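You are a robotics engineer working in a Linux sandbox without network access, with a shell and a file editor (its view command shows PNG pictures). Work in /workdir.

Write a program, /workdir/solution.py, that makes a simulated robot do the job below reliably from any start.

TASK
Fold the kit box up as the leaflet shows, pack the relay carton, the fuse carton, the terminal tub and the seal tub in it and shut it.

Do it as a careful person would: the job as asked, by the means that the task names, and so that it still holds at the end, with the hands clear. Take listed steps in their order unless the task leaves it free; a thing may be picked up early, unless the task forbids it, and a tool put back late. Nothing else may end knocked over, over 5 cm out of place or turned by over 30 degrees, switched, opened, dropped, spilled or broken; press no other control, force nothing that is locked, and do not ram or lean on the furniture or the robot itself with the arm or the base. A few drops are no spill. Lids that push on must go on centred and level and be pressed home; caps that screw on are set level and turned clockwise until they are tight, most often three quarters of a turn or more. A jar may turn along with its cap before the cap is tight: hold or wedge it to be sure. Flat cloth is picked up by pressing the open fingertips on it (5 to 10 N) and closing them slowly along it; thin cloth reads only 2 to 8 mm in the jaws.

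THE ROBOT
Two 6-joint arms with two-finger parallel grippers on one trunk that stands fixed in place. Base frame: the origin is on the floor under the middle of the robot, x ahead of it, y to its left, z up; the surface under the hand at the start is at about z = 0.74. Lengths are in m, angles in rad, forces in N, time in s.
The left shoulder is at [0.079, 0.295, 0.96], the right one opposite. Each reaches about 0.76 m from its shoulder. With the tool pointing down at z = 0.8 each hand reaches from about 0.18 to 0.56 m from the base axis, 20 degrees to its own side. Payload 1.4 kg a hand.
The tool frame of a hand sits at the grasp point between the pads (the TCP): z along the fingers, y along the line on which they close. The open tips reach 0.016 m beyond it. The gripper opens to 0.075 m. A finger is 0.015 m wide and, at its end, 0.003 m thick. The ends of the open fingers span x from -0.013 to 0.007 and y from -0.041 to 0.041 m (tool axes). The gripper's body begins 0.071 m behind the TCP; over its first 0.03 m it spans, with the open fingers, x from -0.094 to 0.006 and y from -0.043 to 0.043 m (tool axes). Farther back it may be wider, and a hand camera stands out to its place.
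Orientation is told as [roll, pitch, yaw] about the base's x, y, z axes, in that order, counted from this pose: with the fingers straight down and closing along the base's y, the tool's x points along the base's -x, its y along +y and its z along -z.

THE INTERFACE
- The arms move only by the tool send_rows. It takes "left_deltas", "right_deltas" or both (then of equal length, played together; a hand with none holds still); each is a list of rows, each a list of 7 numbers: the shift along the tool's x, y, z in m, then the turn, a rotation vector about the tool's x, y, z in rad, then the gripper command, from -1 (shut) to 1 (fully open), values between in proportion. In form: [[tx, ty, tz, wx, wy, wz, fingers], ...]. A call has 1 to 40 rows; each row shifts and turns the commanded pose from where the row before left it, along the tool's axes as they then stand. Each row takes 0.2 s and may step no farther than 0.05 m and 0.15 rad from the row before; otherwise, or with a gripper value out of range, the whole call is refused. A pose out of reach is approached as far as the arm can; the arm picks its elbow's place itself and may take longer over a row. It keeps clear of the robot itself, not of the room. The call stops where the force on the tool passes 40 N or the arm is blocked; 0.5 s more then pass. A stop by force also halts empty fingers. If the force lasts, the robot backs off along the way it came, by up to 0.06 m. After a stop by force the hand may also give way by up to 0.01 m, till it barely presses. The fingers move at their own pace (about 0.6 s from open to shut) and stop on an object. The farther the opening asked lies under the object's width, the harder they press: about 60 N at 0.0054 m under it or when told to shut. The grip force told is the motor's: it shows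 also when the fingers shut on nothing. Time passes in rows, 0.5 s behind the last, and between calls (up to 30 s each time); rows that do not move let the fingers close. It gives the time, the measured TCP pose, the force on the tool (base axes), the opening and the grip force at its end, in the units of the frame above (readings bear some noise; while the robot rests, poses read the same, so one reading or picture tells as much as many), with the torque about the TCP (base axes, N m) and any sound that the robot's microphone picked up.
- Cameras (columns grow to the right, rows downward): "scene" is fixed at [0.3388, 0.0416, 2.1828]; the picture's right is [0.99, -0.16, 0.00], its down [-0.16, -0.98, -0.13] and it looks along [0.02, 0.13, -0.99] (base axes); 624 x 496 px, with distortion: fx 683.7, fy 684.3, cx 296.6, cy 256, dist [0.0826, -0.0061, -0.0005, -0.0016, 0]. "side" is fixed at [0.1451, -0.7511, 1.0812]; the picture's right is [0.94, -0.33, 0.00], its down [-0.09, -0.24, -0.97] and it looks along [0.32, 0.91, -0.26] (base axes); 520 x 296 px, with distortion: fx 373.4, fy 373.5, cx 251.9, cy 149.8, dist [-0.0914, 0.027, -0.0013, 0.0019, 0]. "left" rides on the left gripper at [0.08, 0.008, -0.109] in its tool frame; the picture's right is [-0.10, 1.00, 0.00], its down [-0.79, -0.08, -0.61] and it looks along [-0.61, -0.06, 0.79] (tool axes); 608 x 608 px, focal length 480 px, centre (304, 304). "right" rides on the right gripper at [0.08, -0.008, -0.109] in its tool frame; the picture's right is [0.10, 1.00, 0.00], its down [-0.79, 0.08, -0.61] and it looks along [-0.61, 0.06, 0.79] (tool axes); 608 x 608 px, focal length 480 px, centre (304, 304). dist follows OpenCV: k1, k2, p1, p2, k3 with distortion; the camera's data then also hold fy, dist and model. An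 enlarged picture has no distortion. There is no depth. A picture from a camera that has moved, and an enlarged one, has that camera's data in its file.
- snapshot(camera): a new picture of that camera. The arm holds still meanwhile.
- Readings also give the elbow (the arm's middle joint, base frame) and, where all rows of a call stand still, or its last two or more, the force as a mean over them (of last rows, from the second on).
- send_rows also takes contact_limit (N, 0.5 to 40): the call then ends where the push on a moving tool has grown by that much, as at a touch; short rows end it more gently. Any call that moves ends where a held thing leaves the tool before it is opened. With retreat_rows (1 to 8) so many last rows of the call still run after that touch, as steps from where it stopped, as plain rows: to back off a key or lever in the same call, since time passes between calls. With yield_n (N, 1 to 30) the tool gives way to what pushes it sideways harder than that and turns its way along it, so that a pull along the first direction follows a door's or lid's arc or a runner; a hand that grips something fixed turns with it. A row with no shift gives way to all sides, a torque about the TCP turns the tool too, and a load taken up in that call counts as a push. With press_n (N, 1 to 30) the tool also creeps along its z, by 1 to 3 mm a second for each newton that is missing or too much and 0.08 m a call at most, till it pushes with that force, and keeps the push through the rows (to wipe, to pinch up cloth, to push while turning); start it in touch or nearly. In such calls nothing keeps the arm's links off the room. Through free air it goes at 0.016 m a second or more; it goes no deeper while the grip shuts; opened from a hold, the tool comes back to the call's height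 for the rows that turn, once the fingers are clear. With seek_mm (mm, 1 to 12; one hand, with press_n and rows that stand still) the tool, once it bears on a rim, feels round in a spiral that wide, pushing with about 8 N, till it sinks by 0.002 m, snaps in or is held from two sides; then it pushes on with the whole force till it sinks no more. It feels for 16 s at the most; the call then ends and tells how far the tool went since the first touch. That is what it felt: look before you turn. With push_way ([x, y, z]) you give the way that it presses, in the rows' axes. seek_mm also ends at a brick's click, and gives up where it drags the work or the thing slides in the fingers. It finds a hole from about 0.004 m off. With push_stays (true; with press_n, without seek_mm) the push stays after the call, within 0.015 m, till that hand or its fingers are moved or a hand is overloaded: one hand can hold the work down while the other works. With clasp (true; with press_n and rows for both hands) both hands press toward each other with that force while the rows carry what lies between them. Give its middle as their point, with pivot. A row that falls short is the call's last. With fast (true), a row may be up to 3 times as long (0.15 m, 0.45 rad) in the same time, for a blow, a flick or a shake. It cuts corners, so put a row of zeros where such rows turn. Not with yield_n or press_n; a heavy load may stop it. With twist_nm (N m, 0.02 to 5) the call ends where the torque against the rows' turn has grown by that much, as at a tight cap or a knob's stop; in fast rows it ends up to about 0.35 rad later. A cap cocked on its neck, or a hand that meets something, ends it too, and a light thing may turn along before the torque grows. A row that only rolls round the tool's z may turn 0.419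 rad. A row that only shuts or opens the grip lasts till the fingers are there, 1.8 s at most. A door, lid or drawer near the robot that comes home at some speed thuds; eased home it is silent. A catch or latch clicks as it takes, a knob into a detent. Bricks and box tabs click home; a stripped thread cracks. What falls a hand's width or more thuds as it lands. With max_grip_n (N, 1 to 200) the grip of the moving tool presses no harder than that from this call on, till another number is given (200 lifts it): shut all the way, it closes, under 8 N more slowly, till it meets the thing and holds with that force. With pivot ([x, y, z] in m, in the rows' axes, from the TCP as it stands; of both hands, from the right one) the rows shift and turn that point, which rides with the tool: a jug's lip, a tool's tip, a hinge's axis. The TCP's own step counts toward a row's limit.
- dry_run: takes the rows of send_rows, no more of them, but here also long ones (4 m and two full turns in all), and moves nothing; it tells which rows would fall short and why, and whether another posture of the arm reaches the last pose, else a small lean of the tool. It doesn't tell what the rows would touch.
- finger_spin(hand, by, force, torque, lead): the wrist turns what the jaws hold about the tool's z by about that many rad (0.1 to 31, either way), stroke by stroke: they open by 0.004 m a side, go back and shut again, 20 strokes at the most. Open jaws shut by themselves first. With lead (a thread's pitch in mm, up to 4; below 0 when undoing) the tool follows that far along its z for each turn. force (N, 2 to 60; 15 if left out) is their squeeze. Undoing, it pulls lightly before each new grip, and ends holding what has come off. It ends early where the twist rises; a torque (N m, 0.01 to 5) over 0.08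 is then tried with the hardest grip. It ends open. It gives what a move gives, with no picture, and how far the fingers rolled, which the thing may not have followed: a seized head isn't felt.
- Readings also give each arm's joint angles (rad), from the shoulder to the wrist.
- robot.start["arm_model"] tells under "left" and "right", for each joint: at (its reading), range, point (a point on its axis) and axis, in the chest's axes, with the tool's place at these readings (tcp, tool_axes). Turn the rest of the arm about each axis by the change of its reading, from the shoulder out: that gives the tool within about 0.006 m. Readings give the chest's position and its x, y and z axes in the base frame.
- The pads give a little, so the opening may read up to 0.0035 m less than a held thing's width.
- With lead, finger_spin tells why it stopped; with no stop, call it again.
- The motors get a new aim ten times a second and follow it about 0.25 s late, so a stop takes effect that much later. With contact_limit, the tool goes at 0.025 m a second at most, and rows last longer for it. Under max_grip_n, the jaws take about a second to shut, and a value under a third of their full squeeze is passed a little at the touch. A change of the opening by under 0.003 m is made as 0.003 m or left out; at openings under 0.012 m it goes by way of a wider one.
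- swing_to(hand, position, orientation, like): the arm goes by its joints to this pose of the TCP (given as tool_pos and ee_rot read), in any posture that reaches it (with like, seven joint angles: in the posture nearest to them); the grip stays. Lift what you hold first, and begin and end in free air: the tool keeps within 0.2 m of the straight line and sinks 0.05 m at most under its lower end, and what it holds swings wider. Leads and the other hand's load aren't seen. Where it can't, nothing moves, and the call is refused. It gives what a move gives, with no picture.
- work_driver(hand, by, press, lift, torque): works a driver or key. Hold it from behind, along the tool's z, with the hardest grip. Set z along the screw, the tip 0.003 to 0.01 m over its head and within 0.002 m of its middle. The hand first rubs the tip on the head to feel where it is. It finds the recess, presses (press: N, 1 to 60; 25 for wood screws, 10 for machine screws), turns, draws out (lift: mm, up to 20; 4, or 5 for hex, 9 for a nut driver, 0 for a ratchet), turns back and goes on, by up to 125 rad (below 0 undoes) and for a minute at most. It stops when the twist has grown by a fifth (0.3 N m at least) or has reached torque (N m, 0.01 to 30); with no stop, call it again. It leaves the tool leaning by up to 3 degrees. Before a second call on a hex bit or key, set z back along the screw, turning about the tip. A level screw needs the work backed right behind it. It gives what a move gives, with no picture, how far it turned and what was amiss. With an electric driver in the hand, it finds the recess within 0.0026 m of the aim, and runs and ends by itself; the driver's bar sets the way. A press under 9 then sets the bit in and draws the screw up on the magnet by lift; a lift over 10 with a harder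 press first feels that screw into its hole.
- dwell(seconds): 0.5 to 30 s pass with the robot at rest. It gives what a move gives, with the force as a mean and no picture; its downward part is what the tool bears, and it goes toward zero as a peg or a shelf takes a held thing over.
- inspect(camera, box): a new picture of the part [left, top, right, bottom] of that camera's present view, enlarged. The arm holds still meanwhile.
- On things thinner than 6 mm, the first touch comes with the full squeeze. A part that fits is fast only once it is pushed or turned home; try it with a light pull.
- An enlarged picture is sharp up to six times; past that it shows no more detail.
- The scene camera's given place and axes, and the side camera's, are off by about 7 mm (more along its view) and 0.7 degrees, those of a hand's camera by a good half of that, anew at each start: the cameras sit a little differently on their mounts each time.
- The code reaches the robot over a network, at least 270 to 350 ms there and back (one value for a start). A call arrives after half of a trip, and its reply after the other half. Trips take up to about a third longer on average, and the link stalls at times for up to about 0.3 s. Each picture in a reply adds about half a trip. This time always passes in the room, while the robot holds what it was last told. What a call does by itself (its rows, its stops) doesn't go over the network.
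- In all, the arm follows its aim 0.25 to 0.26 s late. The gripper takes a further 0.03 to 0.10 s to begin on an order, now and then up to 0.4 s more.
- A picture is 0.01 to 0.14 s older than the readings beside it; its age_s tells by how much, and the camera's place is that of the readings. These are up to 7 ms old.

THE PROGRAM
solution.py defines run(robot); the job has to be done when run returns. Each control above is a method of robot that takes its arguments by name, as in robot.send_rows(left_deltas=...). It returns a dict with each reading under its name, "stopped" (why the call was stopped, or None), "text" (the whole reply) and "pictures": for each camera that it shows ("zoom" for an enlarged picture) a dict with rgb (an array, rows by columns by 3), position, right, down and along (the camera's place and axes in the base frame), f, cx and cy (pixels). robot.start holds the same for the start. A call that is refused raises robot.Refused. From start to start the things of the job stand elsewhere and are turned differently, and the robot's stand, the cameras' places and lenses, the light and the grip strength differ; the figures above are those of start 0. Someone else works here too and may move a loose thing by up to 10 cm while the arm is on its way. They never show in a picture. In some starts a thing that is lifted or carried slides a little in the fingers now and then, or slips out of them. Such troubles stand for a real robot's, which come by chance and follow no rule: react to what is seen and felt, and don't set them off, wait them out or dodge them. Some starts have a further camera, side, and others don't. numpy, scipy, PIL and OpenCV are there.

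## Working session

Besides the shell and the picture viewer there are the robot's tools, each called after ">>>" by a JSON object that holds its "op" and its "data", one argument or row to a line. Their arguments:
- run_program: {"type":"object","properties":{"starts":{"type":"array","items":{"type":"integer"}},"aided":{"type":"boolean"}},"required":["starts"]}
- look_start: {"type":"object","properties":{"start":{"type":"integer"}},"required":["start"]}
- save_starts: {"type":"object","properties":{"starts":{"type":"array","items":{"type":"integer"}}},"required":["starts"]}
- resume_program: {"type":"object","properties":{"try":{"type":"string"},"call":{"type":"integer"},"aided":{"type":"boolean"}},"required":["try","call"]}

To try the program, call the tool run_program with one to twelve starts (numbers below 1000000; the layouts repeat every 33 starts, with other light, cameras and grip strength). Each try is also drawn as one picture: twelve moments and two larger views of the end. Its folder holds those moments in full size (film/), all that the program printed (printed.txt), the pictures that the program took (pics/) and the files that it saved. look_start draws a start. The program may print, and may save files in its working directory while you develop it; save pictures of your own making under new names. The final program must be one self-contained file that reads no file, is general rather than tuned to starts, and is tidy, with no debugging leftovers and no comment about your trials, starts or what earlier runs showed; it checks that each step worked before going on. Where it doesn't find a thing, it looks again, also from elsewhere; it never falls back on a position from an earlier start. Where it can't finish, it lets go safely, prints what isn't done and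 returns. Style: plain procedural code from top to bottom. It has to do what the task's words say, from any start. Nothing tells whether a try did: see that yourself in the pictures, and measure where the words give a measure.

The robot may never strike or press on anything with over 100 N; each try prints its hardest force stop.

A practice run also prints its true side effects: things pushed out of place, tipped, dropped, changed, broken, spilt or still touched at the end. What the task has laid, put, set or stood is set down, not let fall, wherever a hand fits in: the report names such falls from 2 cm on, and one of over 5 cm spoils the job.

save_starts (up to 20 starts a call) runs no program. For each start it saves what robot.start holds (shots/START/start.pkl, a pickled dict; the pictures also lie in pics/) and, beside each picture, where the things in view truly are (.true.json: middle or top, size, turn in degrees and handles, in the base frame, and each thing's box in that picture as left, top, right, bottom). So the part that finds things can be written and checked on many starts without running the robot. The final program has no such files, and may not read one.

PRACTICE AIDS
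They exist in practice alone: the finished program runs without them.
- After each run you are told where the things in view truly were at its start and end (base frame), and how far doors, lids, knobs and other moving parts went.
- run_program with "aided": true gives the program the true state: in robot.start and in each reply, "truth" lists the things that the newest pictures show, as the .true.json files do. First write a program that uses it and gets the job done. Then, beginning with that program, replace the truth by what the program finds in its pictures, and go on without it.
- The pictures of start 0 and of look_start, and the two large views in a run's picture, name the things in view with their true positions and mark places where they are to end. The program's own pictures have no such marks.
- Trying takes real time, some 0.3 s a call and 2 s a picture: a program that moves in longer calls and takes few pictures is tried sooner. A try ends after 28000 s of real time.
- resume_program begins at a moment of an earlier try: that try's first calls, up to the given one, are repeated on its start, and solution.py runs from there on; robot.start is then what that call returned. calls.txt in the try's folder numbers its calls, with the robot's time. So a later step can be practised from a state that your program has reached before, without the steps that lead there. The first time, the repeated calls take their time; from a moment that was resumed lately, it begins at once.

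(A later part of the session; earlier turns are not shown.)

```bash
cd /workdir && cat dev/main.py && sed -n 1,520p dev/core.py
```

```text
import core
from core import *
from steps import *
from items import *
from moves import *

# ---------------------------------------------------------------- the job


def attempt(what, action, done, *doubtful):
    """Do a step, and again if need be, until the box is seen to be as it should."""
    for _ in range(3):
        if done():
            return
        core.trace('BEGIN ' + what)  #dev
        earlier = S.x[FOLDS].copy()
        try:
            action()
        except Lost:
            core.trace('LOST')  #dev
            release(*HANDS)
        for hand in HANDS:
            stand_by(hand)
        locate(*doubtful, earlier=earlier)
    if not done():
        raise Unfinished(what + ' did not work')


def bring_to(part):
    place = best_place(part)
    attempt('moving the box', lambda: move_by_wall(place), lambda: is_at(place, 0.018, 5))


def look_round():
    withdraw(*HANDS)
    survey(take('scene'))
    search_box(180)
    locate()
    for hand in HANDS:
        calibrate(hand, 4)
    locate()
    survey(take('scene'))


def make_ready():
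    lay_out()
    for hand in HANDS:
        calibrate(hand, 3)
    for hand in HANDS:
        stand_by(hand)


def fold_sides():
    for hand in ('right', 'left'):
        side = hand[0] + 'side'
        attempt('raising the %s wall' % hand, lambda: raise_side(hand), lambda: fold(side) > 76, side)
    for hand in HANDS:
        bring_to(hand + ' ears')
        attempt('turning the %s ears in' % hand, lambda: turn_ears(hand), lambda: min(fold(hand[0] + 'fe'), fold(hand[0] + 'be')) > 72)


def close_front():
    def lift_and_roll():
        bring_to('front')
        attempt('raising the front wall', raise_front, lambda: fold('front') > 17)
        bring_to('front')
        fold_front()
    attempt('rolling the front wall', lift_and_roll, lambda: 'click' in S.heard and fold('front') > 80, 'front', 'top', 'inner')
    seat_front()


def stand_lid():
    def lift():
        if joint_room('left', on_wall('left', 55, 30).pose) < 0.08:
            bring_to('lid')
        raise_lid(best_place('lid'))
    attempt('raising the lid', lift, lambda: fold('back') + fold('lid') > 55, 'back')
    bring_to('wings')


def fold_lid():
    attempt('folding the wings', fold_wings, lambda: min(fold('rwing'), fold('lwing')) > 60, 'rwing', 'lwing')
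    bring_to('shut')
    attempt('folding the flap', fold_flap, lambda: fold('flap') > 40, 'flap')


def pack_all():
    withdraw(*HANDS)
    for _ in range(14):
        locate()
        missing = [name for name in ITEMS if not (find_item(name) and packed(name))]
        if not missing:
            return
        pack(missing[0])
    raise Unfinished('the %s could not be packed' % ' and the '.join(missing))


def close_box():
    def shut():
        if fold('back') + fold('lid') > 160:
            return press_lid()
        bring_to('shut')
        for hand in HANDS:
            stand_by(hand)
        spread_walls()
        if swing_lid():
            tuck_flap()
    attempt('shutting the lid', shut, lambda: fold('back') + fold('lid') > 174, 'lid', 'rwing', 'lwing')
    withdraw(*HANDS)


STAGES = [
    ('finding the blank', look_round), ('laying it out', make_ready), ('folding the sides and the ears', fold_sides),
    ('locking the front wall', close_front), ('raising the lid', stand_lid), ('folding the wings and the flap', fold_lid),
    ('packing the box', pack_all), ('shutting the box', close_box)]


def carry_out(stage):
    """Do a stage; where a hand runs into something, let go, find the box again and take the stage up once more."""
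    for _ in range(2):
        try:
            return stage()
        except Lost:
            core.trace('LOST STAGE')  #dev
            release(*HANDS)
            withdraw(*HANDS)
            locate()
    stage()


def run(robot):
    begin(robot)
    for k, (_, stage) in enumerate(STAGES):
        try:
            carry_out(stage)
        except (Unfinished, Lost, robot.Refused) as trouble:
            print('Stopped: %s. Not done: %s.' % (trouble, ', '.join(what for what, _ in STAGES[k:])))
            with contextlib.suppress(Lost, robot.Refused):
                release(*HANDS)
                withdraw(*HANDS)
            return
    print('The box is folded, packed and shut.')
"""Fold the kit box as the leaflet shows, pack the two cartons and the two tubs in it, and shut it.

A model of the blank is fitted to the cameras' pictures. That tells where the box is, how far each crease is folded and
where the fingertips truly are. Card springs back, so each crease is bent well past the angle at which it is to stay.
"""
import collections
import contextlib
import re
import types
import cv2
import numpy as np
from scipy.ndimage import map_coordinates
from scipy.spatial import cKDTree
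from scipy.spatial.transform import Rotation

S = types.SimpleNamespace()
HANDS = ('left', 'right')
SIGN = {'left': -1, 'right': 1}
OTHER = {'left': 'right', 'right': 'left'}
UP = np.array([0, 0, 1.0])
TABLE = 0.74
MM = 0.001
DEG = np.pi / 180


class Unfinished(Exception):
    """A step could not be done."""


class Lost(Exception):
    """The box is not where, or not as, it was expected, or a hand ran into something."""


# ---------------------------------------------------------------- poses

def sin(degrees):
    return np.sin(degrees * DEG)


def cos(degrees):
    return np.cos(degrees * DEG)


def rx(a):
    c, s = np.cos(a), np.sin(a)
    return np.array([[1, 0, 0], [0, c, -s], [0, s, c]])


def ry(a):
    c, s = np.cos(a), np.sin(a)
    return np.array([[c, 0, s], [0, 1, 0], [-s, 0, c]])


def rz(a):
    c, s = np.cos(a), np.sin(a)
    return np.array([[c, -s, 0], [s, c, 0], [0, 0, 1]])


def rotmat(v):
    return cv2.Rodrigues(np.array(v, float))[0]


def rotvec(R):
    return Rotation.from_matrix(R).as_rotvec()


def frame(R=np.eye(3), p=(0, 0, 0)):
    M = np.eye(4)
    M[:3, :3], M[:3, 3] = R, p
    return M


def inv(M):
    return frame(M[:3, :3].T, -M[:3, :3].T @ M[:3, 3])


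def apply(M, p):
    return np.asarray(p, float) @ M[:3, :3].T + M[:3, 3]


def shifted(M, d):
    return frame(M[:3, :3], M[:3, 3] + d)


def between(A, B, s):
    turn = rotvec(A[:3, :3].T @ B[:3, :3])
    return frame(A[:3, :3] @ rotmat(s * turn), A[:3, 3] + s * (B[:3, 3] - A[:3, 3]))


def apart(A, B):
    return np.linalg.norm(A[:3, 3] - B[:3, 3]), np.linalg.norm(rotvec(A[:3, :3].T @ B[:3, :3]))


def unit(v):
    return v / np.maximum(np.linalg.norm(v, axis=-1, keepdims=True), 1e-12)


def wrap(a):
    return (a + np.pi) % (2 * np.pi) - np.pi


# ---------------------------------------------------------------- the arms
# Joint angles count from "upper arm upright, forearm level, tool down", alike for both arms.

DOWN = np.diag([-1.0, 1, -1])
SHOULDER = {'left': np.array([0.06, 0.3, 0.96]), 'right': np.array([0.06, -0.3, 0.96])}
Q_LOW = np.array([-2.0, -1.535, -1.535, -3.106, -1.535, -2.059])
Q_HIGH = np.array([2.0, 2.059, 1.483, -0.035, 1.535, 2.059])
UPPER, FORE = 0.264, np.hypot(0.245, 0.06)
WRIST_TO_TCP = np.array([-0.044, 0, -0.1663])
FRICTION_LAG = np.array([0.004, 0.013, 0.008, 0.005, 0.008, 0.006])
STIFFNESS = np.array([72.0, 75, 70, 8.7, 9, 9])
PLAY = 0.003
TIP = frame(p=(0.001, 0, 0.016))


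def links(hand, q):
    """Tool pose, and a point and the axis of each joint."""
    R1 = rz(q[0])
    p2 = SHOULDER[hand] + R1 @ [0.02, 0, 0]
    p3 = p2 + R1 @ ry(q[1]) @ [0, 0, UPPER]
    p4 = p3 + R1 @ ry(q[1] + q[2]) @ [0.245, 0, 0.06]
    R4 = R1 @ ry(q[1] + q[2] + q[3])
    wrist = p4 + R4 @ [0, 0, -0.074]
    R6 = R4 @ rx(-q[4]) @ rz(-q[5])
    points = np.array([SHOULDER[hand], p2, p3, p4, wrist, wrist])
    axes = np.array([R1[:, 2], R1[:, 1], R1[:, 1], R1[:, 1], -R4[:, 0], -R6[:, 2]])
    return frame(R6 @ DOWN, wrist + R6 @ WRIST_TO_TCP), points, axes


def fk(hand, q):
    return links(hand, q)[0]


def ik(hand, M):
    R6 = M[:3, :3] @ DOWN
    w = M[:3, 3] - R6 @ WRIST_TO_TCP - SHOULDER[hand]
    q1 = np.arctan2(w[1], w[0])
    L = rz(-q1) @ R6
    pitch, side, roll = np.arctan2(L[0, 2], L[2, 2]), np.arcsin(np.clip(L[1, 2], -1, 1)), -np.arctan2(L[1, 0], L[1, 1])
    x, z = np.hypot(w[0], w[1]) - 0.02 + 0.074 * np.sin(pitch), w[2] + 0.074 * np.cos(pitch)
    d = np.hypot(x, z)
    q2 = np.arctan2(x, z) - np.arccos(np.clip((UPPER ** 2 + d * d - FORE ** 2) / (2 * UPPER * d), -1, 1))
    elbow = np.arccos(np.clip((UPPER ** 2 + FORE ** 2 - d * d) / (2 * UPPER * FORE), -1, 1))
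    q3 = np.pi - elbow - np.arctan2(0.245, 0.06)
    return np.array([q1, q2, q3, pitch - q2 - q3, side, roll])


def push_torques(hand, q, force):
    """The joint torques with which the fingertips push with this force."""
    M, points, axes = links(hand, q)
    return np.cross(axes, apply(M, TIP[:3, 3]) - points) @ force


def weight_torques(hand, q):
    M, points, axes = links(hand, q)
    centres = np.array([(points[1] + points[2]) / 2, (points[2] + points[3]) / 2, points[3], points[4],
                        apply(M, [-0.044, 0, -0.1])])
    loads = 9.8 * np.array([1.5, 1.0, 0.45, 0.35, 0.8])
    moments = [loads[max(j - 1, 0):] @ (centres[max(j - 1, 0):] - points[j]) for j in range(6)]
    return np.array([m[0] * a[1] - m[1] * a[0] for m, a in zip(moments, axes)])


# ---------------------------------------------------------------- the blank (mm; +y points to the lid)

def mirrored(outline):
    return [(-x, y) for x, y in outline[::-1]]


def both_halves(outline):
    return outline + mirrored(outline)


CARD = 0.003
SIDE = [(86.5, -63.2), (129.3, -63.2), (129.3, 63.2), (86.5, 63.2)]
FRONT_EAR = [(89.3, -63.2), (89.3, -118), (117.3, -118), (127.2, -98.4), (127.2, -63.2)]
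BACK_EAR = [(89.3, 63.2), (127.2, 63.2), (127.2, 93.8), (117.3, 113.4), (89.3, 113.4)]
WING = [(82.2, 116), (88.5, 117.3), (95.5, 121.8), (103, 129.7), (110, 141), (116.6, 154.2), (116.6, 212.5), (82.2, 226)]
SLOT = [(29.2, -61.3), (29.2, -56.8), (65.6, -56.8), (65.6, -61.3)]
PANELS = {  # parent, a point of the crease, its axis, outline
    'base': ('base', (0, 0), (0, 0), both_halves([(86.5, -66.5), (86.5, 66.5)])),
    'rside': ('base', (86.5, 0), (0, -1), SIDE),
    'lside': ('base', (-86.5, 0), (0, 1), mirrored(SIDE)),
    'rfe': ('rside', (0, -63.2), (-1, 0), FRONT_EAR),
    'lfe': ('lside', (0, -63.2), (-1, 0), mirrored(FRONT_EAR)),
    'rbe': ('rside', (0, 63.2), (1, 0), BACK_EAR),
    'lbe': ('lside', (0, 63.2), (1, 0), mirrored(BACK_EAR)),
    'front': ('base', (0, -66.5), (-1, 0), both_halves([(87.6, -109.5), (87.6, -71), (86.3, -66.5)])),
    'top': ('front', (0, -109.5), (-1, 0), both_halves([(83.4, -116.4), (83.4, -109.5)])),
    'inner': ('top', (0, -116.4), (-1, 0), both_halves([(29.9, -156.2), (31.8, -159.2), (62.8, -159.2),
                                                        (64.9, -156.2), (80.5, -156.2), (83.4, -116.4)])),
    'back': ('base', (0, 66.5), (1, 0), both_halves([(86.2, 66.5), (86.2, 109.8)])),
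    'lid': ('back', (0, 109.8), (1, 0), both_halves([(82.2, 109.8), (82.2, 232.7)])),
    'rwing': ('lid', (82.2, 0), (0, -1), WING),
    'lwing': ('lid', (-82.2, 0), (0, 1), mirrored(WING)),
    'flap': ('lid', (0, 232.7), (1, 0), both_halves([(77, 232.7), (65.5, 267.3)])),
}
NAMES = list(PANELS)
PARENT = [NAMES.index(p[0]) for p in PANELS.values()]
CREASE_AT = np.array([(*p[1], 0) for p in PANELS.values()]) * MM
CREASE_AXIS = np.array([(*p[2], 0) for p in PANELS.values()], float)
OUTLINES = [np.array(p[3]) * MM for p in PANELS.values()]
SLOTS = [np.array(SLOT) * MM, np.array(mirrored(SLOT)) * MM]
CARRIED_BY = np.zeros((len(NAMES), len(NAMES)))
for _i in range(1, len(NAMES)):
    CARRIED_BY[_i] = CARRIED_BY[PARENT[_i]]
    CARRIED_BY[_i, _i] = 1


def panel_frames(B, angles):
    """For each panel, the map from the flat blank to the room."""
    F = [B]
    for i in range(1, len(NAMES)):
        R = rotmat(CREASE_AXIS[i] * angles[i - 1])
        F.append(F[PARENT[i]] @ frame(R, CREASE_AT[i] - R @ CREASE_AT[i]))
    return np.array(F)


def rim_points(step):
    panel, point, normal = [], [], []
    for i, outline in list(enumerate(OUTLINES)) + [(0, slot) for slot in SLOTS]:
        for a, b in zip(outline, np.roll(outline, -1, 0)):
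            n = max(1, int(np.linalg.norm(b - a) / step))
            along = unit(b - a)
            for s in (np.arange(n) + 0.5) / n:
                panel.append(i)
                point.append([*(a + s * (b - a)), 0])
                normal.append([along[1], -along[0], 0])
    return np.array(panel), np.array(point), np.array(normal)


RIM_PANEL, RIM_POINT, RIM_NORMAL = rim_points(0.002)


def rim_in_room(F):
    return np.einsum('nij,nj->ni', F[RIM_PANEL, :3, :3], RIM_POINT) + F[RIM_PANEL, :3, 3]


def within(outline, xy):
    a, b = outline[None], np.roll(outline, -1, 0)[None]
    x, y = xy[:, :1], xy[:, 1:2]
    crossing = a[..., 0] + (b[..., 0] - a[..., 0]) * (y - a[..., 1]) / (b[..., 1] - a[..., 1] + 1e-15)
    return (((a[..., 1] > y) != (b[..., 1] > y)) & (x < crossing)).sum(1) % 2 == 1


def first_hit(F, eye, X):
    """Share of the way from the eye to each point at which card is met (inf: none)."""
    best = np.full(len(X), np.inf)
    for i, outline in enumerate(OUTLINES):
        o, d = apply(inv(F[i]), eye), (X - eye) @ F[i, :3, :3]
        low, high = outline.min(0), outline.max(0)
        for z in (-CARD / 2, 0, CARD / 2):
            s = (z - o[2]) / (d[:, 2] + 1e-12)
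            xy = o[:2] + s[:, None] * d[:, :2]
            k = np.nonzero((s > 0) & (s < best) & (xy > low).all(1) & (xy < high).all(1))[0]
            k = k[within(outline, xy[k])]
            if i == 0:
                k = k[~(within(SLOTS[0], xy[k]) | within(SLOTS[1], xy[k]))]
            best[k] = s[k]
    return best


# ---------------------------------------------------------------- what is estimated
# One Gaussian holds the box's pose, its fold angles, the scene camera's error and the arms' errors.

BOX, FOLDS, SCENE = slice(0, 6), slice(6, 20), slice(20, 26)
ARM = {'left': slice(26, 59), 'right': slice(59, 92)}
MOUNT, OFFSET, SAG, SLACK, LENS, WANDER = (slice(0, 6), slice(6, 12), slice(12, 15), slice(15, 21), slice(21, 27),
                                           slice(27, 33))
WANDER_SIGMA = 0.002


def start_estimate():
    mean, sigma = np.zeros(33), np.zeros(33)
    sigma[MOUNT] = [0.02, 0.02, 0.01, 0.01, 0.01, 0.005]
    sigma[OFFSET] = [0.02, 0.02, 0.02, 0.07, 0.04, 0.06]
    mean[SAG], sigma[SAG] = [0, 0.004, 0.008], [0.002, 0.003, 0.006]
    mean[SLACK], sigma[SLACK] = [0.003, 0.001, 0.001, 0.001, 0.002, 0.0015], 0.0012
    sigma[LENS] = [0.003] * 3 + [0.006] * 3
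    sigma[WANDER] = WANDER_SIGMA
    S.x = np.r_[0.4, 0, TABLE + CARD / 2, np.zeros(23), mean, mean]
    S.P = np.diag(np.r_[1, 1, 1e-4, 1e-3, 1e-3, 1, [0.003] * 14, [0.006] * 3 + [0.01] * 3, sigma, sigma] ** 2)


def box_pose(x=None):
    x = S.x if x is None else x
    return frame(rotmat([x[3], x[4], 0]) @ rz(x[5]), x[:3])


def fold(name):
    return S.x[5 + NAMES.index(name)] / DEG


def expect(name, degrees, doubt):
    """Forget what is known of a fold, and expect it about here."""
    i = 5 + NAMES.index(name)
    S.P[i, :] = S.P[:, i] = 0
    S.x[i], S.P[i, i] = degrees * DEG, (doubt * DEG) ** 2


def box_may_have_moved(shift, turn):
    for i, doubt in ((0, shift), (1, shift), (5, turn)):
        S.P[i, i] += doubt ** 2


def joint_errors(e, hand, q, slack):
    sag = np.r_[0, e[SAG], 0, 0] * weight_torques(hand, q)
    return e[OFFSET] + e[WANDER] + sag - e[SLACK] * slack


def mount(e):
    return frame(rotmat(e[MOUNT][3:]), e[MOUNT][:3])


def tool(hand, x=None):
    """Where the tool truly is."""
    e, q = (S.x if x is None else x)[ARM[hand]], S.q[hand]
    return mount(e) @ fk(hand, q + joint_errors(e, hand, q, S.slack[hand]))


def tip(hand):
    """The tool's frame, moved to the middle between the fingertips."""
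    return tool(hand) @ TIP


def joints_for(hand, M, slack=np.zeros(6)):
    """The joint readings that truly put the fingertips at M."""
    e = S.x[ARM[hand]]
    true = ik(hand, inv(mount(e)) @ M @ inv(TIP))
    return true - joint_errors(e, hand, true - e[OFFSET], slack)


def camera_pose(camera, picture, x):
    u, _, v = np.linalg.svd(np.stack([picture['right'], picture['down'], picture['along']], 1))
    told = frame(u @ v, picture['position'])
    if camera == 'scene':
        return told @ frame(rotmat(x[SCENE][3:]), x[SCENE][:3])
    lens = x[ARM[camera]][LENS]
    return tool(camera, x) @ CAMERA_ON_TOOL[camera] @ frame(rotmat(lens[3:]), lens[:3])


def camera_on_tool(side):
    along = unit(np.array([-0.6092, -0.0596 * side, 0.7908]))
    right = unit(np.cross([0, 0, 1], along)) * -1
    return frame(np.stack([right, np.cross(along, right), along], 1), [0.0801, 0.0078 * side, -0.1092])


CAMERA_ON_TOOL = {'left': camera_on_tool(1), 'right': camera_on_tool(-1)}


def camera_jacobian(camera, picture, x):
    C, J = camera_pose(camera, picture, x), np.zeros((6, len(x)))
    block = SCENE if camera == 'scene' else ARM[camera]
    for i in range(block.start, block.stop):
        moved = x.copy()
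        moved[i] += 1e-5
        D = camera_pose(camera, picture, moved)
        W = D[:3, :3] @ C[:3, :3].T
        J[:, i] = np.r_[D[:3, 3] - C[:3, 3], W[2, 1], W[0, 2], W[1, 0]] / 1e-5
    return J


def project(picture, C, X):
    c = (X - C[:3, 3]) @ C[:3, :3]
    z = np.maximum(c[..., 2], 1e-3)
    x, y = c[..., 0] / z, c[..., 1] / z
    if 'dist' in picture:
        k1, k2, p1, p2, k3 = picture['dist']
        r = np.minimum(x * x + y * y, 1.5)
        g = 1 + r * (k1 + r * (k2 + r * k3))
        x, y = x * g + 2 * p1 * x * y + p2 * (r + 2 * x * x), y * g + p1 * (r + 2 * y * y) + 2 * p2 * x * y
    return np.stack([picture['cx'] + picture['f'] * x, picture['cy'] + picture.get('fy', picture['f']) * y], -1) - 0.5


def fuse(H, residual):
    """Kalman update with residuals that are scaled to unit noise."""
    gain = S.P @ H.T @ np.linalg.inv(H @ S.P @ H.T + np.eye(len(H)))
    S.x = S.x + gain @ residual
    S.P = S.P - gain @ H @ S.P
    S.P = (S.P + S.P.T) / 2


# ---------------------------------------------------------------- pictures

def hues(camera, picture):
    """Smoothed picture, its log red/green and blue/green with the colour cast taken out, and its brightness."""
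    image = cv2.GaussianBlur(picture['rgb'].astype(np.float32), (0, 0), 0.8)
    red, blue = (np.log((image[..., k] + 4) / (image[..., 1] + 4)) for k in (0, 2))
    if camera in S.cast:
        bench = (abs(red - S.cast[camera][0] + 0.27) < 0.14) & (abs(blue - S.cast[camera][1] + 0.18) < 0.2)
    else:  # the bench is green in warm and in cold light alike
        bench = abs(red + blue + 0.46) < 0.18
    bench &= image[..., 1] > 40
    if bench.mean() > 0.08:
        bench &= image[..., 1] > 0.5 * np.percentile(image[..., 1][bench], 90)
        S.cast[camera] = np.median(red[bench]) + 0.25, np.median(blue[bench]) + 0.18, np.median(image[..., 1][bench])
    cast = S.cast.get(camera, (0, 0, 100))
    return image, red - cast[0], blue - cast[1], image[..., 1] / cast[2]


def gripper_parts(width):
    """The gripper as convex lumps of points in the tool's frame."""
    def lump(xs, ys, zs):
        return np.array([(x, y, z) for x in xs for y in ys for z in zs], float)
    parts = [lump((-101, 7), (-44, 44), (-66, -92)), lump((-76, -12), (-32, 32), (-92, -200)),
             lump((-15, 100), (-22, 22), (-112, -140))]
    cuts = [(16, -5, 2.2), (-12, -30, 7), (-30, -46, 13), (-44, -62, 19), (-57, -96, 27), (-68, -98, 33)]
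    for side in (-1, 1):
        inner = side * width / MM / 2
        for pair in zip(cuts, cuts[1:]):
            parts.append(np.vstack([lump((x, 7), (inner, inner + side * thick), (z,)) for z, x, thick in pair]))
    return [part * MM for part in parts]


def hands_mask(camera, picture, C):
    mask = np.zeros(picture['rgb'].shape[:2], np.uint8)
    for hand in HANDS:
        parts = gripper_parts(S.now[hand + '_gripper_width'])
        for part in parts[:1] + parts[3:] if hand == camera else parts:
            X = apply(tool(hand), part)
            depth = (X - C[:3, 3]) @ C[:3, 2]
            if depth.min() > 0.01:
                hull = cv2.convexHull(project(picture, C, X).round().astype(np.int32))
                cv2.fillConvexPoly(mask, hull, 1)
                cv2.polylines(mask, [hull], True, 1, int(2 + 0.004 * picture['f'] / depth.mean()))
    return mask > 0


def sample(image, points):
    return map_coordinates(image, [points[..., 1], points[..., 0]], order=1, mode='nearest')


def card_mask(red, blue, light):
    return (red > 0.06) & (red < 0.5) & (blue < -0.15) & (blue > -0.75) & (light > 0.25)


def bench_mask(red, blue, light):
    return (abs(red + 0.25) < 0.14) & (abs(blue + 0.18) < 0.16) & (light > 0.5)


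def on_box(picture, C, mask):
    """Those patches of a mask that the box overlaps, as it is estimated."""
    _, labels = cv2.connectedComponents(mask.astype(np.uint8))
    X = rim_in_room(panel_frames(box_pose(), S.x[FOLDS]))
    u = project(picture, C, X[(X - C[:3, 3]) @ C[:3, 2] > 0.02]).round().astype(int)
    u = u[((u >= 0) & (u < mask.shape[::-1])).all(1)]
    return mask & np.isin(labels, labels[u[:, 1], u[:, 0]])


def card_edges(camera, picture, C):
    """Points, to a fraction of a pixel, where card meets bench, and the normals that point off the card."""
    image, red, blue, light = hues(camera, picture)
    card = on_box(picture, C, card_mask(red, blue, light))
    warm = (cv2.GaussianBlur(red, (0, 0), 0.7) > 0).astype(np.uint8)
    ys, xs = np.nonzero(warm - cv2.erode(warm, np.array([[0, 1, 0], [1, 1, 1], [0, 1, 0]], np.uint8)))
    smooth = cv2.GaussianBlur(np.clip(red, -0.25, 0.25), (0, 0), 1.3)
    n = -unit(np.stack([cv2.Sobel(smooth, -1, 1, 0)[ys, xs], cv2.Sobel(smooth, -1, 0, 1)[ys, xs]], 1))
    u = np.stack([xs, ys], 1) + 0.5 * n
    dull = (red < -0.08) & (np.hypot(red + 0.25, blue + 0.18) < 0.3)
    keep = ((sample(card * 1.0, u - 3 * n) > 0.5) & (sample(dull * 1.0, u + 3 * n) > 0.5) & (sample(dull * 1.0, u + 6 * n) > 0.5)
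            & ~hands_mask(camera, picture, C)[ys, xs] & (u > 4).all(1) & (u < np.array(red.shape[::-1]) - 5).all(1))
    u, n = u[keep][::2], n[keep][::2]
    steps = np.arange(-3, 3.1, 0.5)
    profile = sample(image[..., 0] - image[..., 1] * np.exp(S.cast.get(camera, (0,))[0] - 0.25),
                     u[:, None] + steps[None, :, None] * n[:, None])
    share = ((profile - profile[:, -1:]) / np.maximum(profile[:, :1] - profile[:, -1:], 1)).clip(0, 1)
    return u + (0.5 * share.sum(1) - 3.25)[:, None] * n, n


def outline_in_view(picture, C, F):
    """The box's silhouette: points in the room, their panels, their pixels and their normals in the picture."""
    eye, R, X = C[:3, 3], F[RIM_PANEL, :3, :3], rim_in_room(F)
    N, Z = np.einsum('nij,nj->ni', R, RIM_NORMAL), R[:, :, 2]
    view = eye - X
    X = X - Z * (CARD / 2 * np.sign((view * Z).sum(1) * (view * N).sum(1)))[:, None]
    along = np.cross(Z, N)
    out = unit(np.cross(along, view))
    out *= np.sign((out * N).sum(1))[:, None]
    u = project(picture, C, X)
    size = np.array(picture['rgb'].shape[1::-1])
    k = np.nonzero((u > -80).all(1) & (u < size + 80).all(1) & (-view @ C[:3, 2] > 0.03))[0]
    k = k[np.isinf(first_hit(F, eye, X[k] + 0.0005 * out[k]))]
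    n = unit(project(picture, C, X[k] + MM * along[k]) - u[k])[:, ::-1] * [1, -1]
    n *= np.sign(((project(picture, C, X[k] + MM * out[k]) - u[k]) * n).sum(1))[:, None]
    return X[k], RIM_PANEL[k], u[k], n


def edge_rows(picture, C, F, X, panel, n, J_camera):
    """How far each edge point moves along its normal with each estimated figure."""
    g = np.stack([((project(picture, C, X + 1e-5 * e) - project(picture, C, X)) * n).sum(1) / 1e-5 for e in np.eye(3)], 1)
    H = -np.c_[g, np.cross(X - C[:3, 3], g)] @ J_camera
    H[:, BOX] = np.c_[g, np.cross(X - F[0, :3, 3], g)]
    for i in range(1, len(NAMES)):
        arm = X - apply(F[i], CREASE_AT[i])
        H[:, 5 + i] = CARRIED_BY[panel, i] * (np.cross(arm, g) @ (F[i, :3, :3] @ CREASE_AXIS[i]))
    return H


def match_view(camera, picture, edges, x, reaches):
    """Pull the estimate onto the edges of one picture. Gives it, its covariance and the share of edges explained."""
    points, normals = edges
    prior = np.linalg.inv(S.P + 1e-14 * np.eye(len(x)))
    J_camera = camera_jacobian(camera, picture, x)
    info, good = prior, np.zeros(len(points))
    for reach in reaches:
        C, F = camera_pose(camera, picture, x), panel_frames(box_pose(x), x[FOLDS])
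        X, panel, u, n = outline_in_view(picture, C, F)
        if len(X) < 5 or len(points) < 5:
            return x, S.P, 0.0
        pixel = picture['f'] * MM / ((X - C[:3, 3]) @ C[:3, 2])
        bend = 2 * max(reach, 3) * np.median(pixel)
        far, k = cKDTree(np.c_[u, bend * n]).query(np.c_[points, bend * normals])
        miss = ((points - u[k]) * n[k]).sum(1)
        scale = np.maximum(reach * pixel[k], 1.0)
        near = far < 2.5 * scale + 1.5 * pixel[k] + 0.2 * bend
        H = edge_rows(picture, C, F, X, panel, n, J_camera)[k]
        noise = (0.4 ** 2 + (0.25 * pixel[k]) ** 2 + (0.15 * scale) ** 2) * (4 + 4 * pixel[k])
        step = np.zeros(len(x))
        for _ in range(3):
            good = near / (1 + ((miss - H @ step) / scale) ** 2) ** 2
```

```bash
cd /workdir && sed -n 520,985p dev/core.py
```

```text
            good = near / (1 + ((miss - H @ step) / scale) ** 2) ** 2
            info = prior + (H.T * (good / noise)) @ H
            step = np.linalg.solve(info, (H.T * (good / noise)) @ miss + prior @ (S.x - x))
        x = x + step
    P = np.linalg.inv(info)
    return x, (P + P.T) / 2, good.mean()


def absorb(camera, picture, wary=1):
    """Update the estimate from a picture's edges; the less sure it is, the farther and the more often they are sought."""
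    C, F = camera_pose(camera, picture, S.x), panel_frames(box_pose(), S.x[FOLDS])
    edges = card_edges(camera, picture, C)
    X, panel, _, n = outline_in_view(picture, C, F)
    if len(X) < 20 or len(edges[0]) < 40:
        return False
    H = edge_rows(picture, C, F, X, panel, n, camera_jacobian(camera, picture, S.x))
    doubts = np.sqrt(((H @ S.P) * H).sum(1)) * ((X - C[:3, 3]) @ C[:3, 2]) / picture['f'] / MM
    reach = np.clip(2.5 * np.percentile(doubts, 70), 5, 20) * wary
    reaches = list(np.geomspace(reach, 1.0, int(3.5 * np.log(reach)))) + [0.8, 0.8]
    best = match_view(camera, picture, edges, S.x, reaches)
    for _ in range(int(reach / 3)):
        if best[2] < 0.72:
            guess = S.rng.multivariate_normal(S.x, S.P, check_valid='ignore')
            best = max(best, match_view(camera, picture, edges, guess, reaches), key=lambda match: match[2])
    S.last_fit = best[2], len(edges[0]), reach  #dev
    if best[2] > 0.4:
        S.x, S.P = best[:2]
    return best[2] > 0.4


def take(camera):
    reply = S.robot.snapshot(camera=camera)
    note(reply)
    return reply['pictures'][camera]


def take_close(centre, radius):
    """An enlarged picture from the scene camera of the place about a point."""
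    whole = S.scene
    C = camera_pose('scene', whole, S.x)
    u = project(whole, C, np.asarray(centre, float))
    half = radius * whole['f'] / np.linalg.norm(centre - C[:3, 3])
    size = np.array(whole['rgb'].shape[1::-1])
    half = np.minimum(half * size / size.min(), size / 2)
    u = np.clip(u, half, size - half)
    reply = S.robot.inspect(camera='scene', box=[int(v) for v in np.r_[u - half, u + half]])
    note(reply)
    return reply['pictures']['zoom']


CELL = 0.003
PLAN = np.stack([*np.meshgrid(np.arange(-80, 360) * CELL, np.arange(-220, 220) * CELL), np.full((440, 440), TABLE)], -1)


def plan_view(camera, picture, image):
    """An image that goes with a picture, laid out on the bench's plan: rows run along y and columns along x."""
    u = project(picture, camera_pose(camera, picture, S.x), PLAN).clip(-9, 9999).astype(np.float32)
    return cv2.remap(image.astype(np.float32), u, None, cv2.INTER_LINEAR)


def free_spots(camera, picture):
    """Points of the bench about which the picture shows it bare."""
    bench = (plan_view(camera, picture, bench_mask(*hues(camera, picture)[1:])) > 0.5).astype(np.uint8)
    room = cv2.distanceTransform(cv2.medianBlur(bench, 3), cv2.DIST_L2, 5) * CELL
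    return PLAN[::6, ::6][room[::6, ::6] > 0.036]


def survey(picture):
    """Find the bench's front edge and the foot of the leaflet's stand."""
    _, red, blue, light = hues('scene', picture)
    X = PLAN

    def plan(mask):
        return (plan_view('scene', picture, mask) > 0.5).astype(np.uint8)
    share = plan(bench_mask(red, blue, light) & (light > 0.65))[20:-20].mean(0)
    rise = np.convolve(np.minimum(share, 0.6 * share.max()), [1] * 13 + [-1] * 13, 'same') * (abs(X[0, :, 0] - 0.23) < 0.22)
    S.edge = X[0, rise.argmax(), 0] - CELL / 2
    pale = plan((abs(red - 0.05) < 0.14) & (blue > -0.25) & (light > 1.0)) * ((X[..., 0] > 0.38) & (abs(X[..., 1]) < 0.45))
    pale = cv2.morphologyEx(cv2.morphologyEx(pale, cv2.MORPH_CLOSE, np.ones((3, 3))), cv2.MORPH_OPEN, np.ones((3, 3)))
    count, labels, stats, _ = cv2.connectedComponentsWithStats(pale)
    if count > 1 and stats[1:, cv2.CC_STAT_AREA].max() > 700:
        board = X[labels == 1 + stats[1:, cv2.CC_STAT_AREA].argmax()]
        turns = np.arange(-40, 41) * DEG
        depths = [board @ rz(turn)[:, 0] for turn in turns]
        R = rz(turns[np.argmax([(depth < depth.min() + 0.012).sum() for depth in depths])])
        behind, along = (board @ R)[:, :2].T
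        near, far = (along[behind < behind.min() + depth].min() for depth in (0.025, 0.05))
        S.stand = frame(R, R @ [behind.min(), min(2 * near - far, near + 0.015) - CELL, TABLE])


def stand_gaps(points):
    """How far points are from the leaflet's stand, whose board leans back from its foot."""
    behind, along, up = apply(inv(S.stand), points).T
    return np.hypot(np.maximum(-along, 0), np.maximum(0.45 * up - 0.89 * behind, 0))


def evidence(camera, picture):
    """Lines of sight past the box: the eye, their ends, whether they show card or bench, and the area (mm2) of each."""
    C = camera_pose(camera, picture, S.x)
    _, red, blue, light = hues(camera, picture)
    pixel = picture['f'] * MM / np.linalg.norm(S.x[:3] - C[:3, 3])
    stride, free = int(3 * pixel) + 1, ~hands_mask(camera, picture, C)
    card, bench = (cv2.erode((mask & free).astype(np.uint8), np.ones((int(5 * pixel) | 1,) * 2))[::stride, ::stride] > 0
                   for mask in (on_box(picture, C, card_mask(red - 0.06, blue + 0.1, light)), bench_mask(red, blue, light)))
    v, u = np.nonzero(card | bench)
    rays = np.c_[(np.c_[u, v] * stride + 0.5 - [picture['cx'], picture['cy']]) / picture['f'], np.ones(len(u))] @ C[:3, :3].T
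    ends = C[:3, 3] + rays * (TABLE - C[2, 3]) / np.minimum(rays[:, 2:], -0.01)
    near = (np.linalg.norm(ends - S.x[:3], axis=1) < 0.45) & (stand_gaps(ends) > 0.01) & (ends[:, 0] > S.edge - 0.1)
    return C[:3, 3], ends[near], card[v, u][near], (stride / pixel) ** 2


def contradiction(x, eye, ends, card, area):
    """The area (mm2) that shows card where an estimate has bench, or bench where it has card."""
    F, aside = panel_frames(box_pose(x), x[FOLDS]), rz(x[5]) @ [0.0012, 0.0012, 0]
    one, other = (np.isfinite(first_hit(F, eye, ends + d)) != card for d in (aside, -aside))
    return area * (one & other).sum()


def guess_folds(names, sights):
    """Try each of these folds at all angles, and expect it where the picture contradicts it least."""
    for name in names * min(len(names), 2):
        costs = {}
        for degrees in (fold(name), *range(0, 121, 8)):
            x = S.x.copy()
            x[5 + NAMES.index(name)] = degrees * DEG
            costs[degrees] = contradiction(x, *sights) + 2 * abs(degrees - fold(name))
        expect(name, min(costs, key=costs.get), 6)


def leapt(camera, before):
    """Whether the estimate has moved a hand farther than a calibrated hand can be off."""
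    return S.calibrated.get(camera, False) and apart(tool(camera, before), tool(camera))[0] > 0.015


def look(camera, *doubtful):
    """Update the estimate from a new picture, if it can be made to agree with that. Gives whether it can."""
    picture = take_close(apply(box_pose(), [0, 0.05, 0]), 0.24) if camera == 'scene' else take(camera)
    x, P = S.x.copy(), S.P.copy()
    for wary in (1, 2):
        if absorb(camera, picture, wary) and not leapt(camera, x) and contradiction(S.x, *evidence(camera, picture)) < 150 * wary:
            return True
        S.x, S.P = x.copy(), P.copy()
        if wary == 1:
            guess_folds(doubtful, evidence(camera, picture))
            S.P[FOLDS, FOLDS] += np.diag(np.where(abs(S.x[FOLDS]) > 5 * DEG, 3 * DEG, 0) ** 2)
            box_may_have_moved(0.005, 0.04)
            if camera in ARM:
                S.P[ARM[camera], ARM[camera]][WANDER, WANDER] += np.eye(6) * 0.006 ** 2
    return False


def look_before(hand):
    """Look at the box with a hand's camera before that hand touches it.

    After a vain look the box is found afresh from above. If that leads the hand to the same spot, every fold is
    doubted; and if the picture still tells nothing, the view from above has to do.
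    """
    again = apart(tip(hand), S.vain_spot)[0] < 0.01
    if not look(hand, *NAMES[1:] * int(again)) and not again:
        S.vain_spot = tip(hand)
        raise Lost('the box is not as expected')


def search_box(turn):
    """Search the whole bench for the box as it is folded, turned by up to so many degrees from where it was."""
    half, picture = 95, take('scene')
    _, red, blue, light = hues('scene', picture)
    votes = plan_view('scene', picture, card_mask(red, blue, light) * 1.0 - ((red < -0.12) & (light > 0.4)))
    votes[stand_gaps(PLAN.reshape(-1, 3)).reshape(votes.shape) == 0] = 0
    eye, best = np.array(picture['position']), (-np.inf,)
    for yaw in S.x[5] + np.arange(-turn, turn, 3) * DEG:
        shape = np.zeros((2 * half + 1,) * 2, np.float32)
        for F, outline in zip(panel_frames(frame(rz(yaw), S.x[:3]), S.x[FOLDS]), OUTLINES):
            points = apply(F, np.c_[outline, np.zeros(len(outline))]) - eye
            shadow = eye + points * (TABLE - eye[2]) / points[:, 2:] - S.x[:3]
            cv2.fillPoly(shape, [(shadow[:, :2] / CELL + half).round().astype(np.int32)], 1)
        shape = 2 * shape - cv2.dilate(shape, np.ones((11, 11)))
        _, score, _, where = cv2.minMaxLoc(cv2.matchTemplate(votes, shape / abs(shape).sum(), cv2.TM_CCORR))
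        best = max(best, (score, *PLAN[where[1] + half, where[0] + half, :2], wrap(yaw)))
    for i, value, doubt in zip((0, 1, 5), best[1:], (0.02, 0.02, 0.1)):
        S.P[i, :] = S.P[:, i] = 0
        S.x[i], S.P[i, i] = value, doubt ** 2


def absorb_fingertips(hand, picture):
    """Tie the hand camera to the open fingertips that it sees."""
    image = cv2.GaussianBlur(picture['rgb'].astype(np.float32).max(2), (0, 0), 0.8)
    rows, residual = [], []
    for side in (-1, 1):
        corner = np.array([0.0063, side * (S.now[hand + '_gripper_width'] / 2 + 0.0011), 0.0154])

        def pixel(lens):
            return project(picture, CAMERA_ON_TOOL[hand] @ frame(rotmat(lens[3:]), lens[:3]), corner)
        lens = S.x[ARM[hand]][LENS]
        left, top = (pixel(np.zeros(6)) - [60, 55]).astype(int)
        window = image[top:top + 130, left:left + 120]
        level = (np.percentile(window, 8) + np.percentile(window, 70)) / 2
        dark = cv2.morphologyEx((window < level).astype(np.uint8), cv2.MORPH_OPEN, np.ones((3, 3)))
        _, labels, stats, _ = cv2.connectedComponentsWithStats(dark)
        ys, xs = np.nonzero(labels == 1 + stats[1:, cv2.CC_STAT_AREA].argmax())
        if not 5 < ys.min() < 110 or not 15 < (ys == ys.min() + 20).sum() < 40:
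            return False
        seen = np.array([left + xs[ys < ys.min() + 4].mean(), top + ys.min()])
        H = np.zeros((2, len(S.x)))
        H[:, ARM[hand]][:, LENS] = np.stack([(pixel(lens + 1e-5 * e) - pixel(lens)) / 1e-5 for e in np.eye(6)], 1)
        rows.append(H / 0.6)
        residual.append((seen - pixel(lens)) / 0.6)
    H, residual = np.vstack(rows), np.concatenate(residual)
    if residual @ np.linalg.solve(H @ S.P @ H.T + np.eye(4), residual) > 25:
        return False
    fuse(H, residual)
    return True


# ---------------------------------------------------------------- moving

def told_pose(reply, hand):
    return frame(Rotation.from_euler('xyz', reply[hand + '_ee_rot']).as_matrix() @ DOWN, reply[hand + '_tool_pos'])


def note(reply):
    """Take over the readings of a reply. A stop makes the measured pose the commanded one."""
    if 'left_tool_pos' not in reply:
        return
    S.now = reply
    S.heard += reply.get('heard') or ''
    for hand in HANDS:
        if reply.get('stopped') or hand + ' hand out of reach' in reply['text']:
            S.aim[hand] = told_pose(reply, hand)
            S.adrift.add(hand)
        q = ik(hand, told_pose(reply, hand))
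        moved = q - S.q[hand]
        S.q[hand] = q
        S.slack[hand] = np.clip(S.slack[hand] + moved / PLAY, -1, 1)
        keep = np.exp(-abs(moved).sum() / 0.5)
        i = np.arange(len(S.x))[ARM[hand]][WANDER]
        S.x[i] *= keep
        S.P[i, :] *= keep
        S.P[:, i] *= keep
        S.P[i, i] += (1 - keep ** 2) * WANDER_SIGMA ** 2


def begin(robot):
    S.robot, S.now, S.scene = robot, robot.start, robot.start['pictures']['scene']
    S.rng, S.cast, S.heard = np.random.default_rng(0), {}, ''
    S.items, S.stand, S.edge = {}, frame(p=(9, 0, TABLE)), 0
    S.vain_spot, S.vain_grasps = frame(), []
    S.calibrated = {hand: False for hand in HANDS}
    S.aim = {hand: told_pose(robot.start, hand) for hand in HANDS}
    S.q = {hand: ik(hand, S.aim[hand]) for hand in HANDS}
    S.slack = {hand: np.zeros(6) for hand in HANDS}
    S.goal, S.width, S.adrift = {}, {hand: 75 for hand in HANDS}, set()
    start_estimate()
    for camera in ('scene', *HANDS):
        hues(camera, robot.start['pictures'][camera])


def play(aims, rest=0, **options):
    """Send each hand through its list of (commanded tool pose, opening)."""
    tracks = {hand: [] for hand in aims}
    count = max(len(steps) for steps in aims.values())
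    steps = {hand: [(S.aim[hand], 0)] + aims[hand] + aims[hand][-1:] * (count - len(aims[hand])) for hand in aims}
    for k in range(count):
        gaps = [apart(steps[hand][k][0], steps[hand][k + 1][0]) for hand in aims]
        n = int(max(max(d / 0.048, a / 0.14) for d, a in gaps)) + 1
        for hand in aims:
            (A, _), (B, width) = steps[hand][k:k + 2]
            tracks[hand] += [(between(A, B, (i + 1) / n), width) for i in range(n)]
    tracks = {hand: track + track[-1:] * rest for hand, track in tracks.items()}
    for first in range(0, len(next(iter(tracks.values()))), 40):
        rows = {}
        for hand, track in tracks.items():
            rows[hand + '_deltas'] = []
            for M, width in track[first:first + 40]:
                D = inv(S.aim[hand]) @ M
                rows[hand + '_deltas'].append([float(v) for v in (*D[:3, 3], *rotvec(D[:3, :3]), width / 37.5 - 1)])
                S.aim[hand], S.width[hand] = M, width
        left_over = {hand: [(S.aim[hand], S.width[hand])] for hand in HANDS}
        reply = S.robot.send_rows(**rows, **options)
        note(reply)
        for hand, track in tracks.items():
            way = np.array([ik(hand, M) for M, _ in track[first:first + 40]])
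            lag = way[-1] - S.q[hand]
            S.slack[hand] = np.where(np.ptp(way, axis=0) > 0.03, np.clip(lag / FRICTION_LAG * 2, -1, 1), S.slack[hand])
        stopped = reply['stopped'] or ''
        if 'left the tool' in stopped:
            row = first + int(re.search(r'row (\d+)', stopped).group(1))
            left_over.update({hand: track[row - 1:] for hand, track in tracks.items()})
            return play(left_over, **options)
        if stopped or 'out of reach' in reply['text']:
            S.goal = {hand: goal for hand, goal in S.goal.items() if hand not in aims and not stopped}
            if stopped:
                raise Lost(stopped)
            return


def anchor(hand):
    """A stop leaves the commanded pose in doubt; in free air, command it afresh."""
    if hand in S.adrift or astray(hand) > 0.02:
        R, position = S.aim[hand][:3, :3], S.aim[hand][:3, 3]
        with contextlib.suppress(S.robot.Refused):
            note(S.robot.swing_to(hand=hand, position=position.tolist(), like=S.now[hand + '_joint angles'],
                                  orientation=Rotation.from_matrix(R @ DOWN).as_euler('xyz').tolist()))
            S.adrift.discard(hand)


Step = collections.namedtuple('Step', 'pose width force', defaults=[np.zeros(3)])


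def present(hand):
    return S.goal.get(hand, Step(tip(hand), S.width[hand]))


def follow(paths, speed=0.15, turn=0.6, rest=1, **options):
    """Lead the fingertips along straight lines through the given steps, making up for the joints' friction and give."""
    count = max(len(path) for path in paths.values())
    corners = {hand: [present(hand)] + path + path[-1:] * (count - len(path)) for hand, path in paths.items()}
    dense = {hand: [] for hand in paths}
    for k in range(count):
        seconds = 0
        for A, B in (c[k:k + 2] for c in corners.values()):
            far, angle = apart(A.pose, B.pose)
            seconds = max(seconds, far / speed, angle / turn, np.linalg.norm(B.force - A.force) / 20,
                          abs(B.width - A.width) / 100)
        n = int(seconds / 0.2) + 1
        for hand, c in corners.items():
            A, B = c[k:k + 2]
            dense[hand] += [Step(between(A.pose, B.pose, s), A.width + s * (B.width - A.width), A.force + s * (B.force - A.force))
                            for s in np.arange(1, n + 1) / n]
    aims = {}
    for hand, path in dense.items():
        before, lead, aims[hand] = joints_for(hand, corners[hand][0].pose), S.slack[hand].copy(), []
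        for step in path:
            q = joints_for(hand, step.pose)
            lead = np.clip(lead + (q - before) / 0.002, -1, 1)
            give = push_torques(hand, q, step.force) / STIFFNESS
            aims[hand].append((fk(hand, q + give + lead * (FRICTION_LAG + S.x[ARM[hand]][SLACK])), np.clip(step.width, 0, 75)))
            before = q
        S.goal[hand] = path[-1]
    play(aims, rest, **options)


def astray(hand):
    """How far the fingertips are from their goal."""
    return apart(tip(hand), present(hand).pose)[0]


def settle(hands, tolerance, rounds):
    """Nudge the joints until the fingertips rest at their goals."""
    for _ in range(rounds):
        aims = {}
        for hand in hands:
            if astray(hand) > tolerance:
                need = joints_for(hand, present(hand).pose, S.slack[hand]) - S.q[hand]
                lag = ik(hand, S.aim[hand]) - S.q[hand]
                way = np.sign(need)
                unstick = np.clip(0.8 * FRICTION_LAG - way * lag, 0, 1.6 * FRICTION_LAG) + (1 - way * S.slack[hand]) * S.x[ARM[hand]][SLACK]
                aims[hand] = [(fk(hand, S.q[hand] + lag + need + way * unstick * (abs(need) > 0.0015)), S.width[hand])]
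        if aims:
            play(aims, 1)


def set_grip(hand, width, **options):
    S.goal[hand] = present(hand)._replace(width=width)
    play({hand: [(S.aim[hand], width)]}, **options)


def attitude(camera, lean_to=0.0, lean=0.0):
    """Fingers down with the hand camera towards one bearing, then the hand leant towards another (degrees)."""
    axis = np.array([-np.sin(lean_to * DEG), np.cos(lean_to * DEG), 0])
    return rotmat(axis * lean * DEG) @ rz((camera - 180) * DEG) @ DOWN


def place_of(x, y, yaw):
    return frame(rz(yaw * DEG), [x, y, TABLE])


def yaw_of(place):
    return np.arctan2(place[1, 0], place[0, 0]) / DEG


def box_place():
    return place_of(S.x[0], S.x[1], S.x[5] / DEG)


def at(x, y, z, R):
    """A fingertip pose over the box: mm in the box's axes, z above the bench."""
    return box_place() @ frame(R, np.array([x, y, z]) * MM)


def hand_points(M, width):
    """Points spread over the gripper with its fingertips at M."""
    shares = np.array([0, 0.25, 0.5])[:, None, None, None]
    lumps = [(part[None] + shares * (part[:, None] - part[None])).reshape(-1, 3) for part in gripper_parts(width * MM)]
    return apply(M @ inv(TIP), np.vstack(lumps))


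def shoulder_gap(points):
    """How far these points stay from the shoulders and the upper arms that rise from them."""
    return np.hypot(points[:, 0] - SHOULDER['left'][0], abs(points[:, 1]) - SHOULDER['left'][1]).min() - 0.05


def room_gap(points):
    """How far these points stay from the leaflet's stand and from the robot's body."""
    body = np.hypot(np.maximum(points[:, 0] - 0.16, 0), np.maximum(points[:, 2] - 0.87, 0))
    return min(stand_gaps(points).min(), body.min(), shoulder_gap(points))


def joint_room(hand, M):
    """How far (rad) the arm is from its nearest limit with the fingertips at M."""
    q = joints_for(hand, M)
    return min((q - Q_LOW).min(), (Q_HIGH - q).min(), q[2] + 1.05)


def travel(hand, *goals, speed=0.18):
    """Go along straight lines, turning the hand the way round that the wrist allows."""
    path, before = [], present(hand)
    for goal in goals:
        A, B = joints_for(hand, before.pose), joints_for(hand, goal.pose)
        for s in (1 / 3, 2 / 3) if abs(A - B).max() > 1 else ():
            halfway = frame(fk(hand, A + s * (B - A))[:3, :3], between(before.pose, goal.pose, s)[:3, 3])
            while shoulder_gap(hand_points(halfway, 0)) < 0.055:
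                halfway = shifted(halfway, [0.01, 0, 0])
            path.append(Step(halfway, before.width + s * (goal.width - before.width)))
        path.append(goal)
        before = goal
    follow({hand: path}, speed, 0.7)


def withdraw(*hands):
    """Take hands back to the robot, out of the way and out of the view from above."""
    for hand in hands:
        goal = frame(attitude(-SIGN[hand] * 110), [0.2, -SIGN[hand] * 0.31, TABLE + 0.18])
        M, width, _ = present(hand)
        raised = shifted(M, UP * max(TABLE + 0.1 - M[2, 3], 0))
        while joint_room(hand, raised) < 0 and apart(raised, M)[0] < 0.12:
            raised = shifted(raised, 0.01 * unit(SHOULDER[hand] - raised[:3, 3]))
        if apart(M, goal)[0] > 0.01:
            travel(hand, Step(raised, width), Step(goal, 75), speed=0.22)
        anchor(hand)


def release(*hands):
    """Take the force off hands, lower what they carry till it rests, open their fingers and back them off a little."""
    S.goal.clear()
    for hand in hands:
        M, width = tip(hand), S.now[hand + '_gripper_width'] / MM
        if S.width[hand] == 0 and width > 15:
            with contextlib.suppress(Lost):
                follow({hand: [Step(shifted(M, UP * (TABLE + 0.004 - M[2, 3])), 0)]}, contact_limit=10)
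        follow({hand: [Step(tip(hand), S.width[hand])]})
    for hand in hands:
        M, width = tip(hand), max(S.now[hand + '_gripper_width'] / MM + 10, 20)
        set_grip(hand, min(width, 75), rest=3, max_grip_n=200)
        follow({hand: [Step(M @ frame(p=(0, 0, -0.035)), width)]}, 0.08)


def look_out(hand, point):
    """A picture of the bench about a point from a hand's camera."""
    out = (point - SHOULDER[hand]) * [1, 1, 0]
    place = SHOULDER[hand] + unit(out) * np.clip(np.linalg.norm(out) - 0.04, 0.2, 0.4)
    M = frame(attitude(np.arctan2(-out[1], -out[0]) / DEG), [place[0], place[1], TABLE + 0.17])
    while stand_gaps(hand_points(M, 75)).min() < 0.04:
        M = shifted(M, -0.01 * unit(out))
    travel(hand, Step(M, 75), speed=0.22)
    return take(hand)
```

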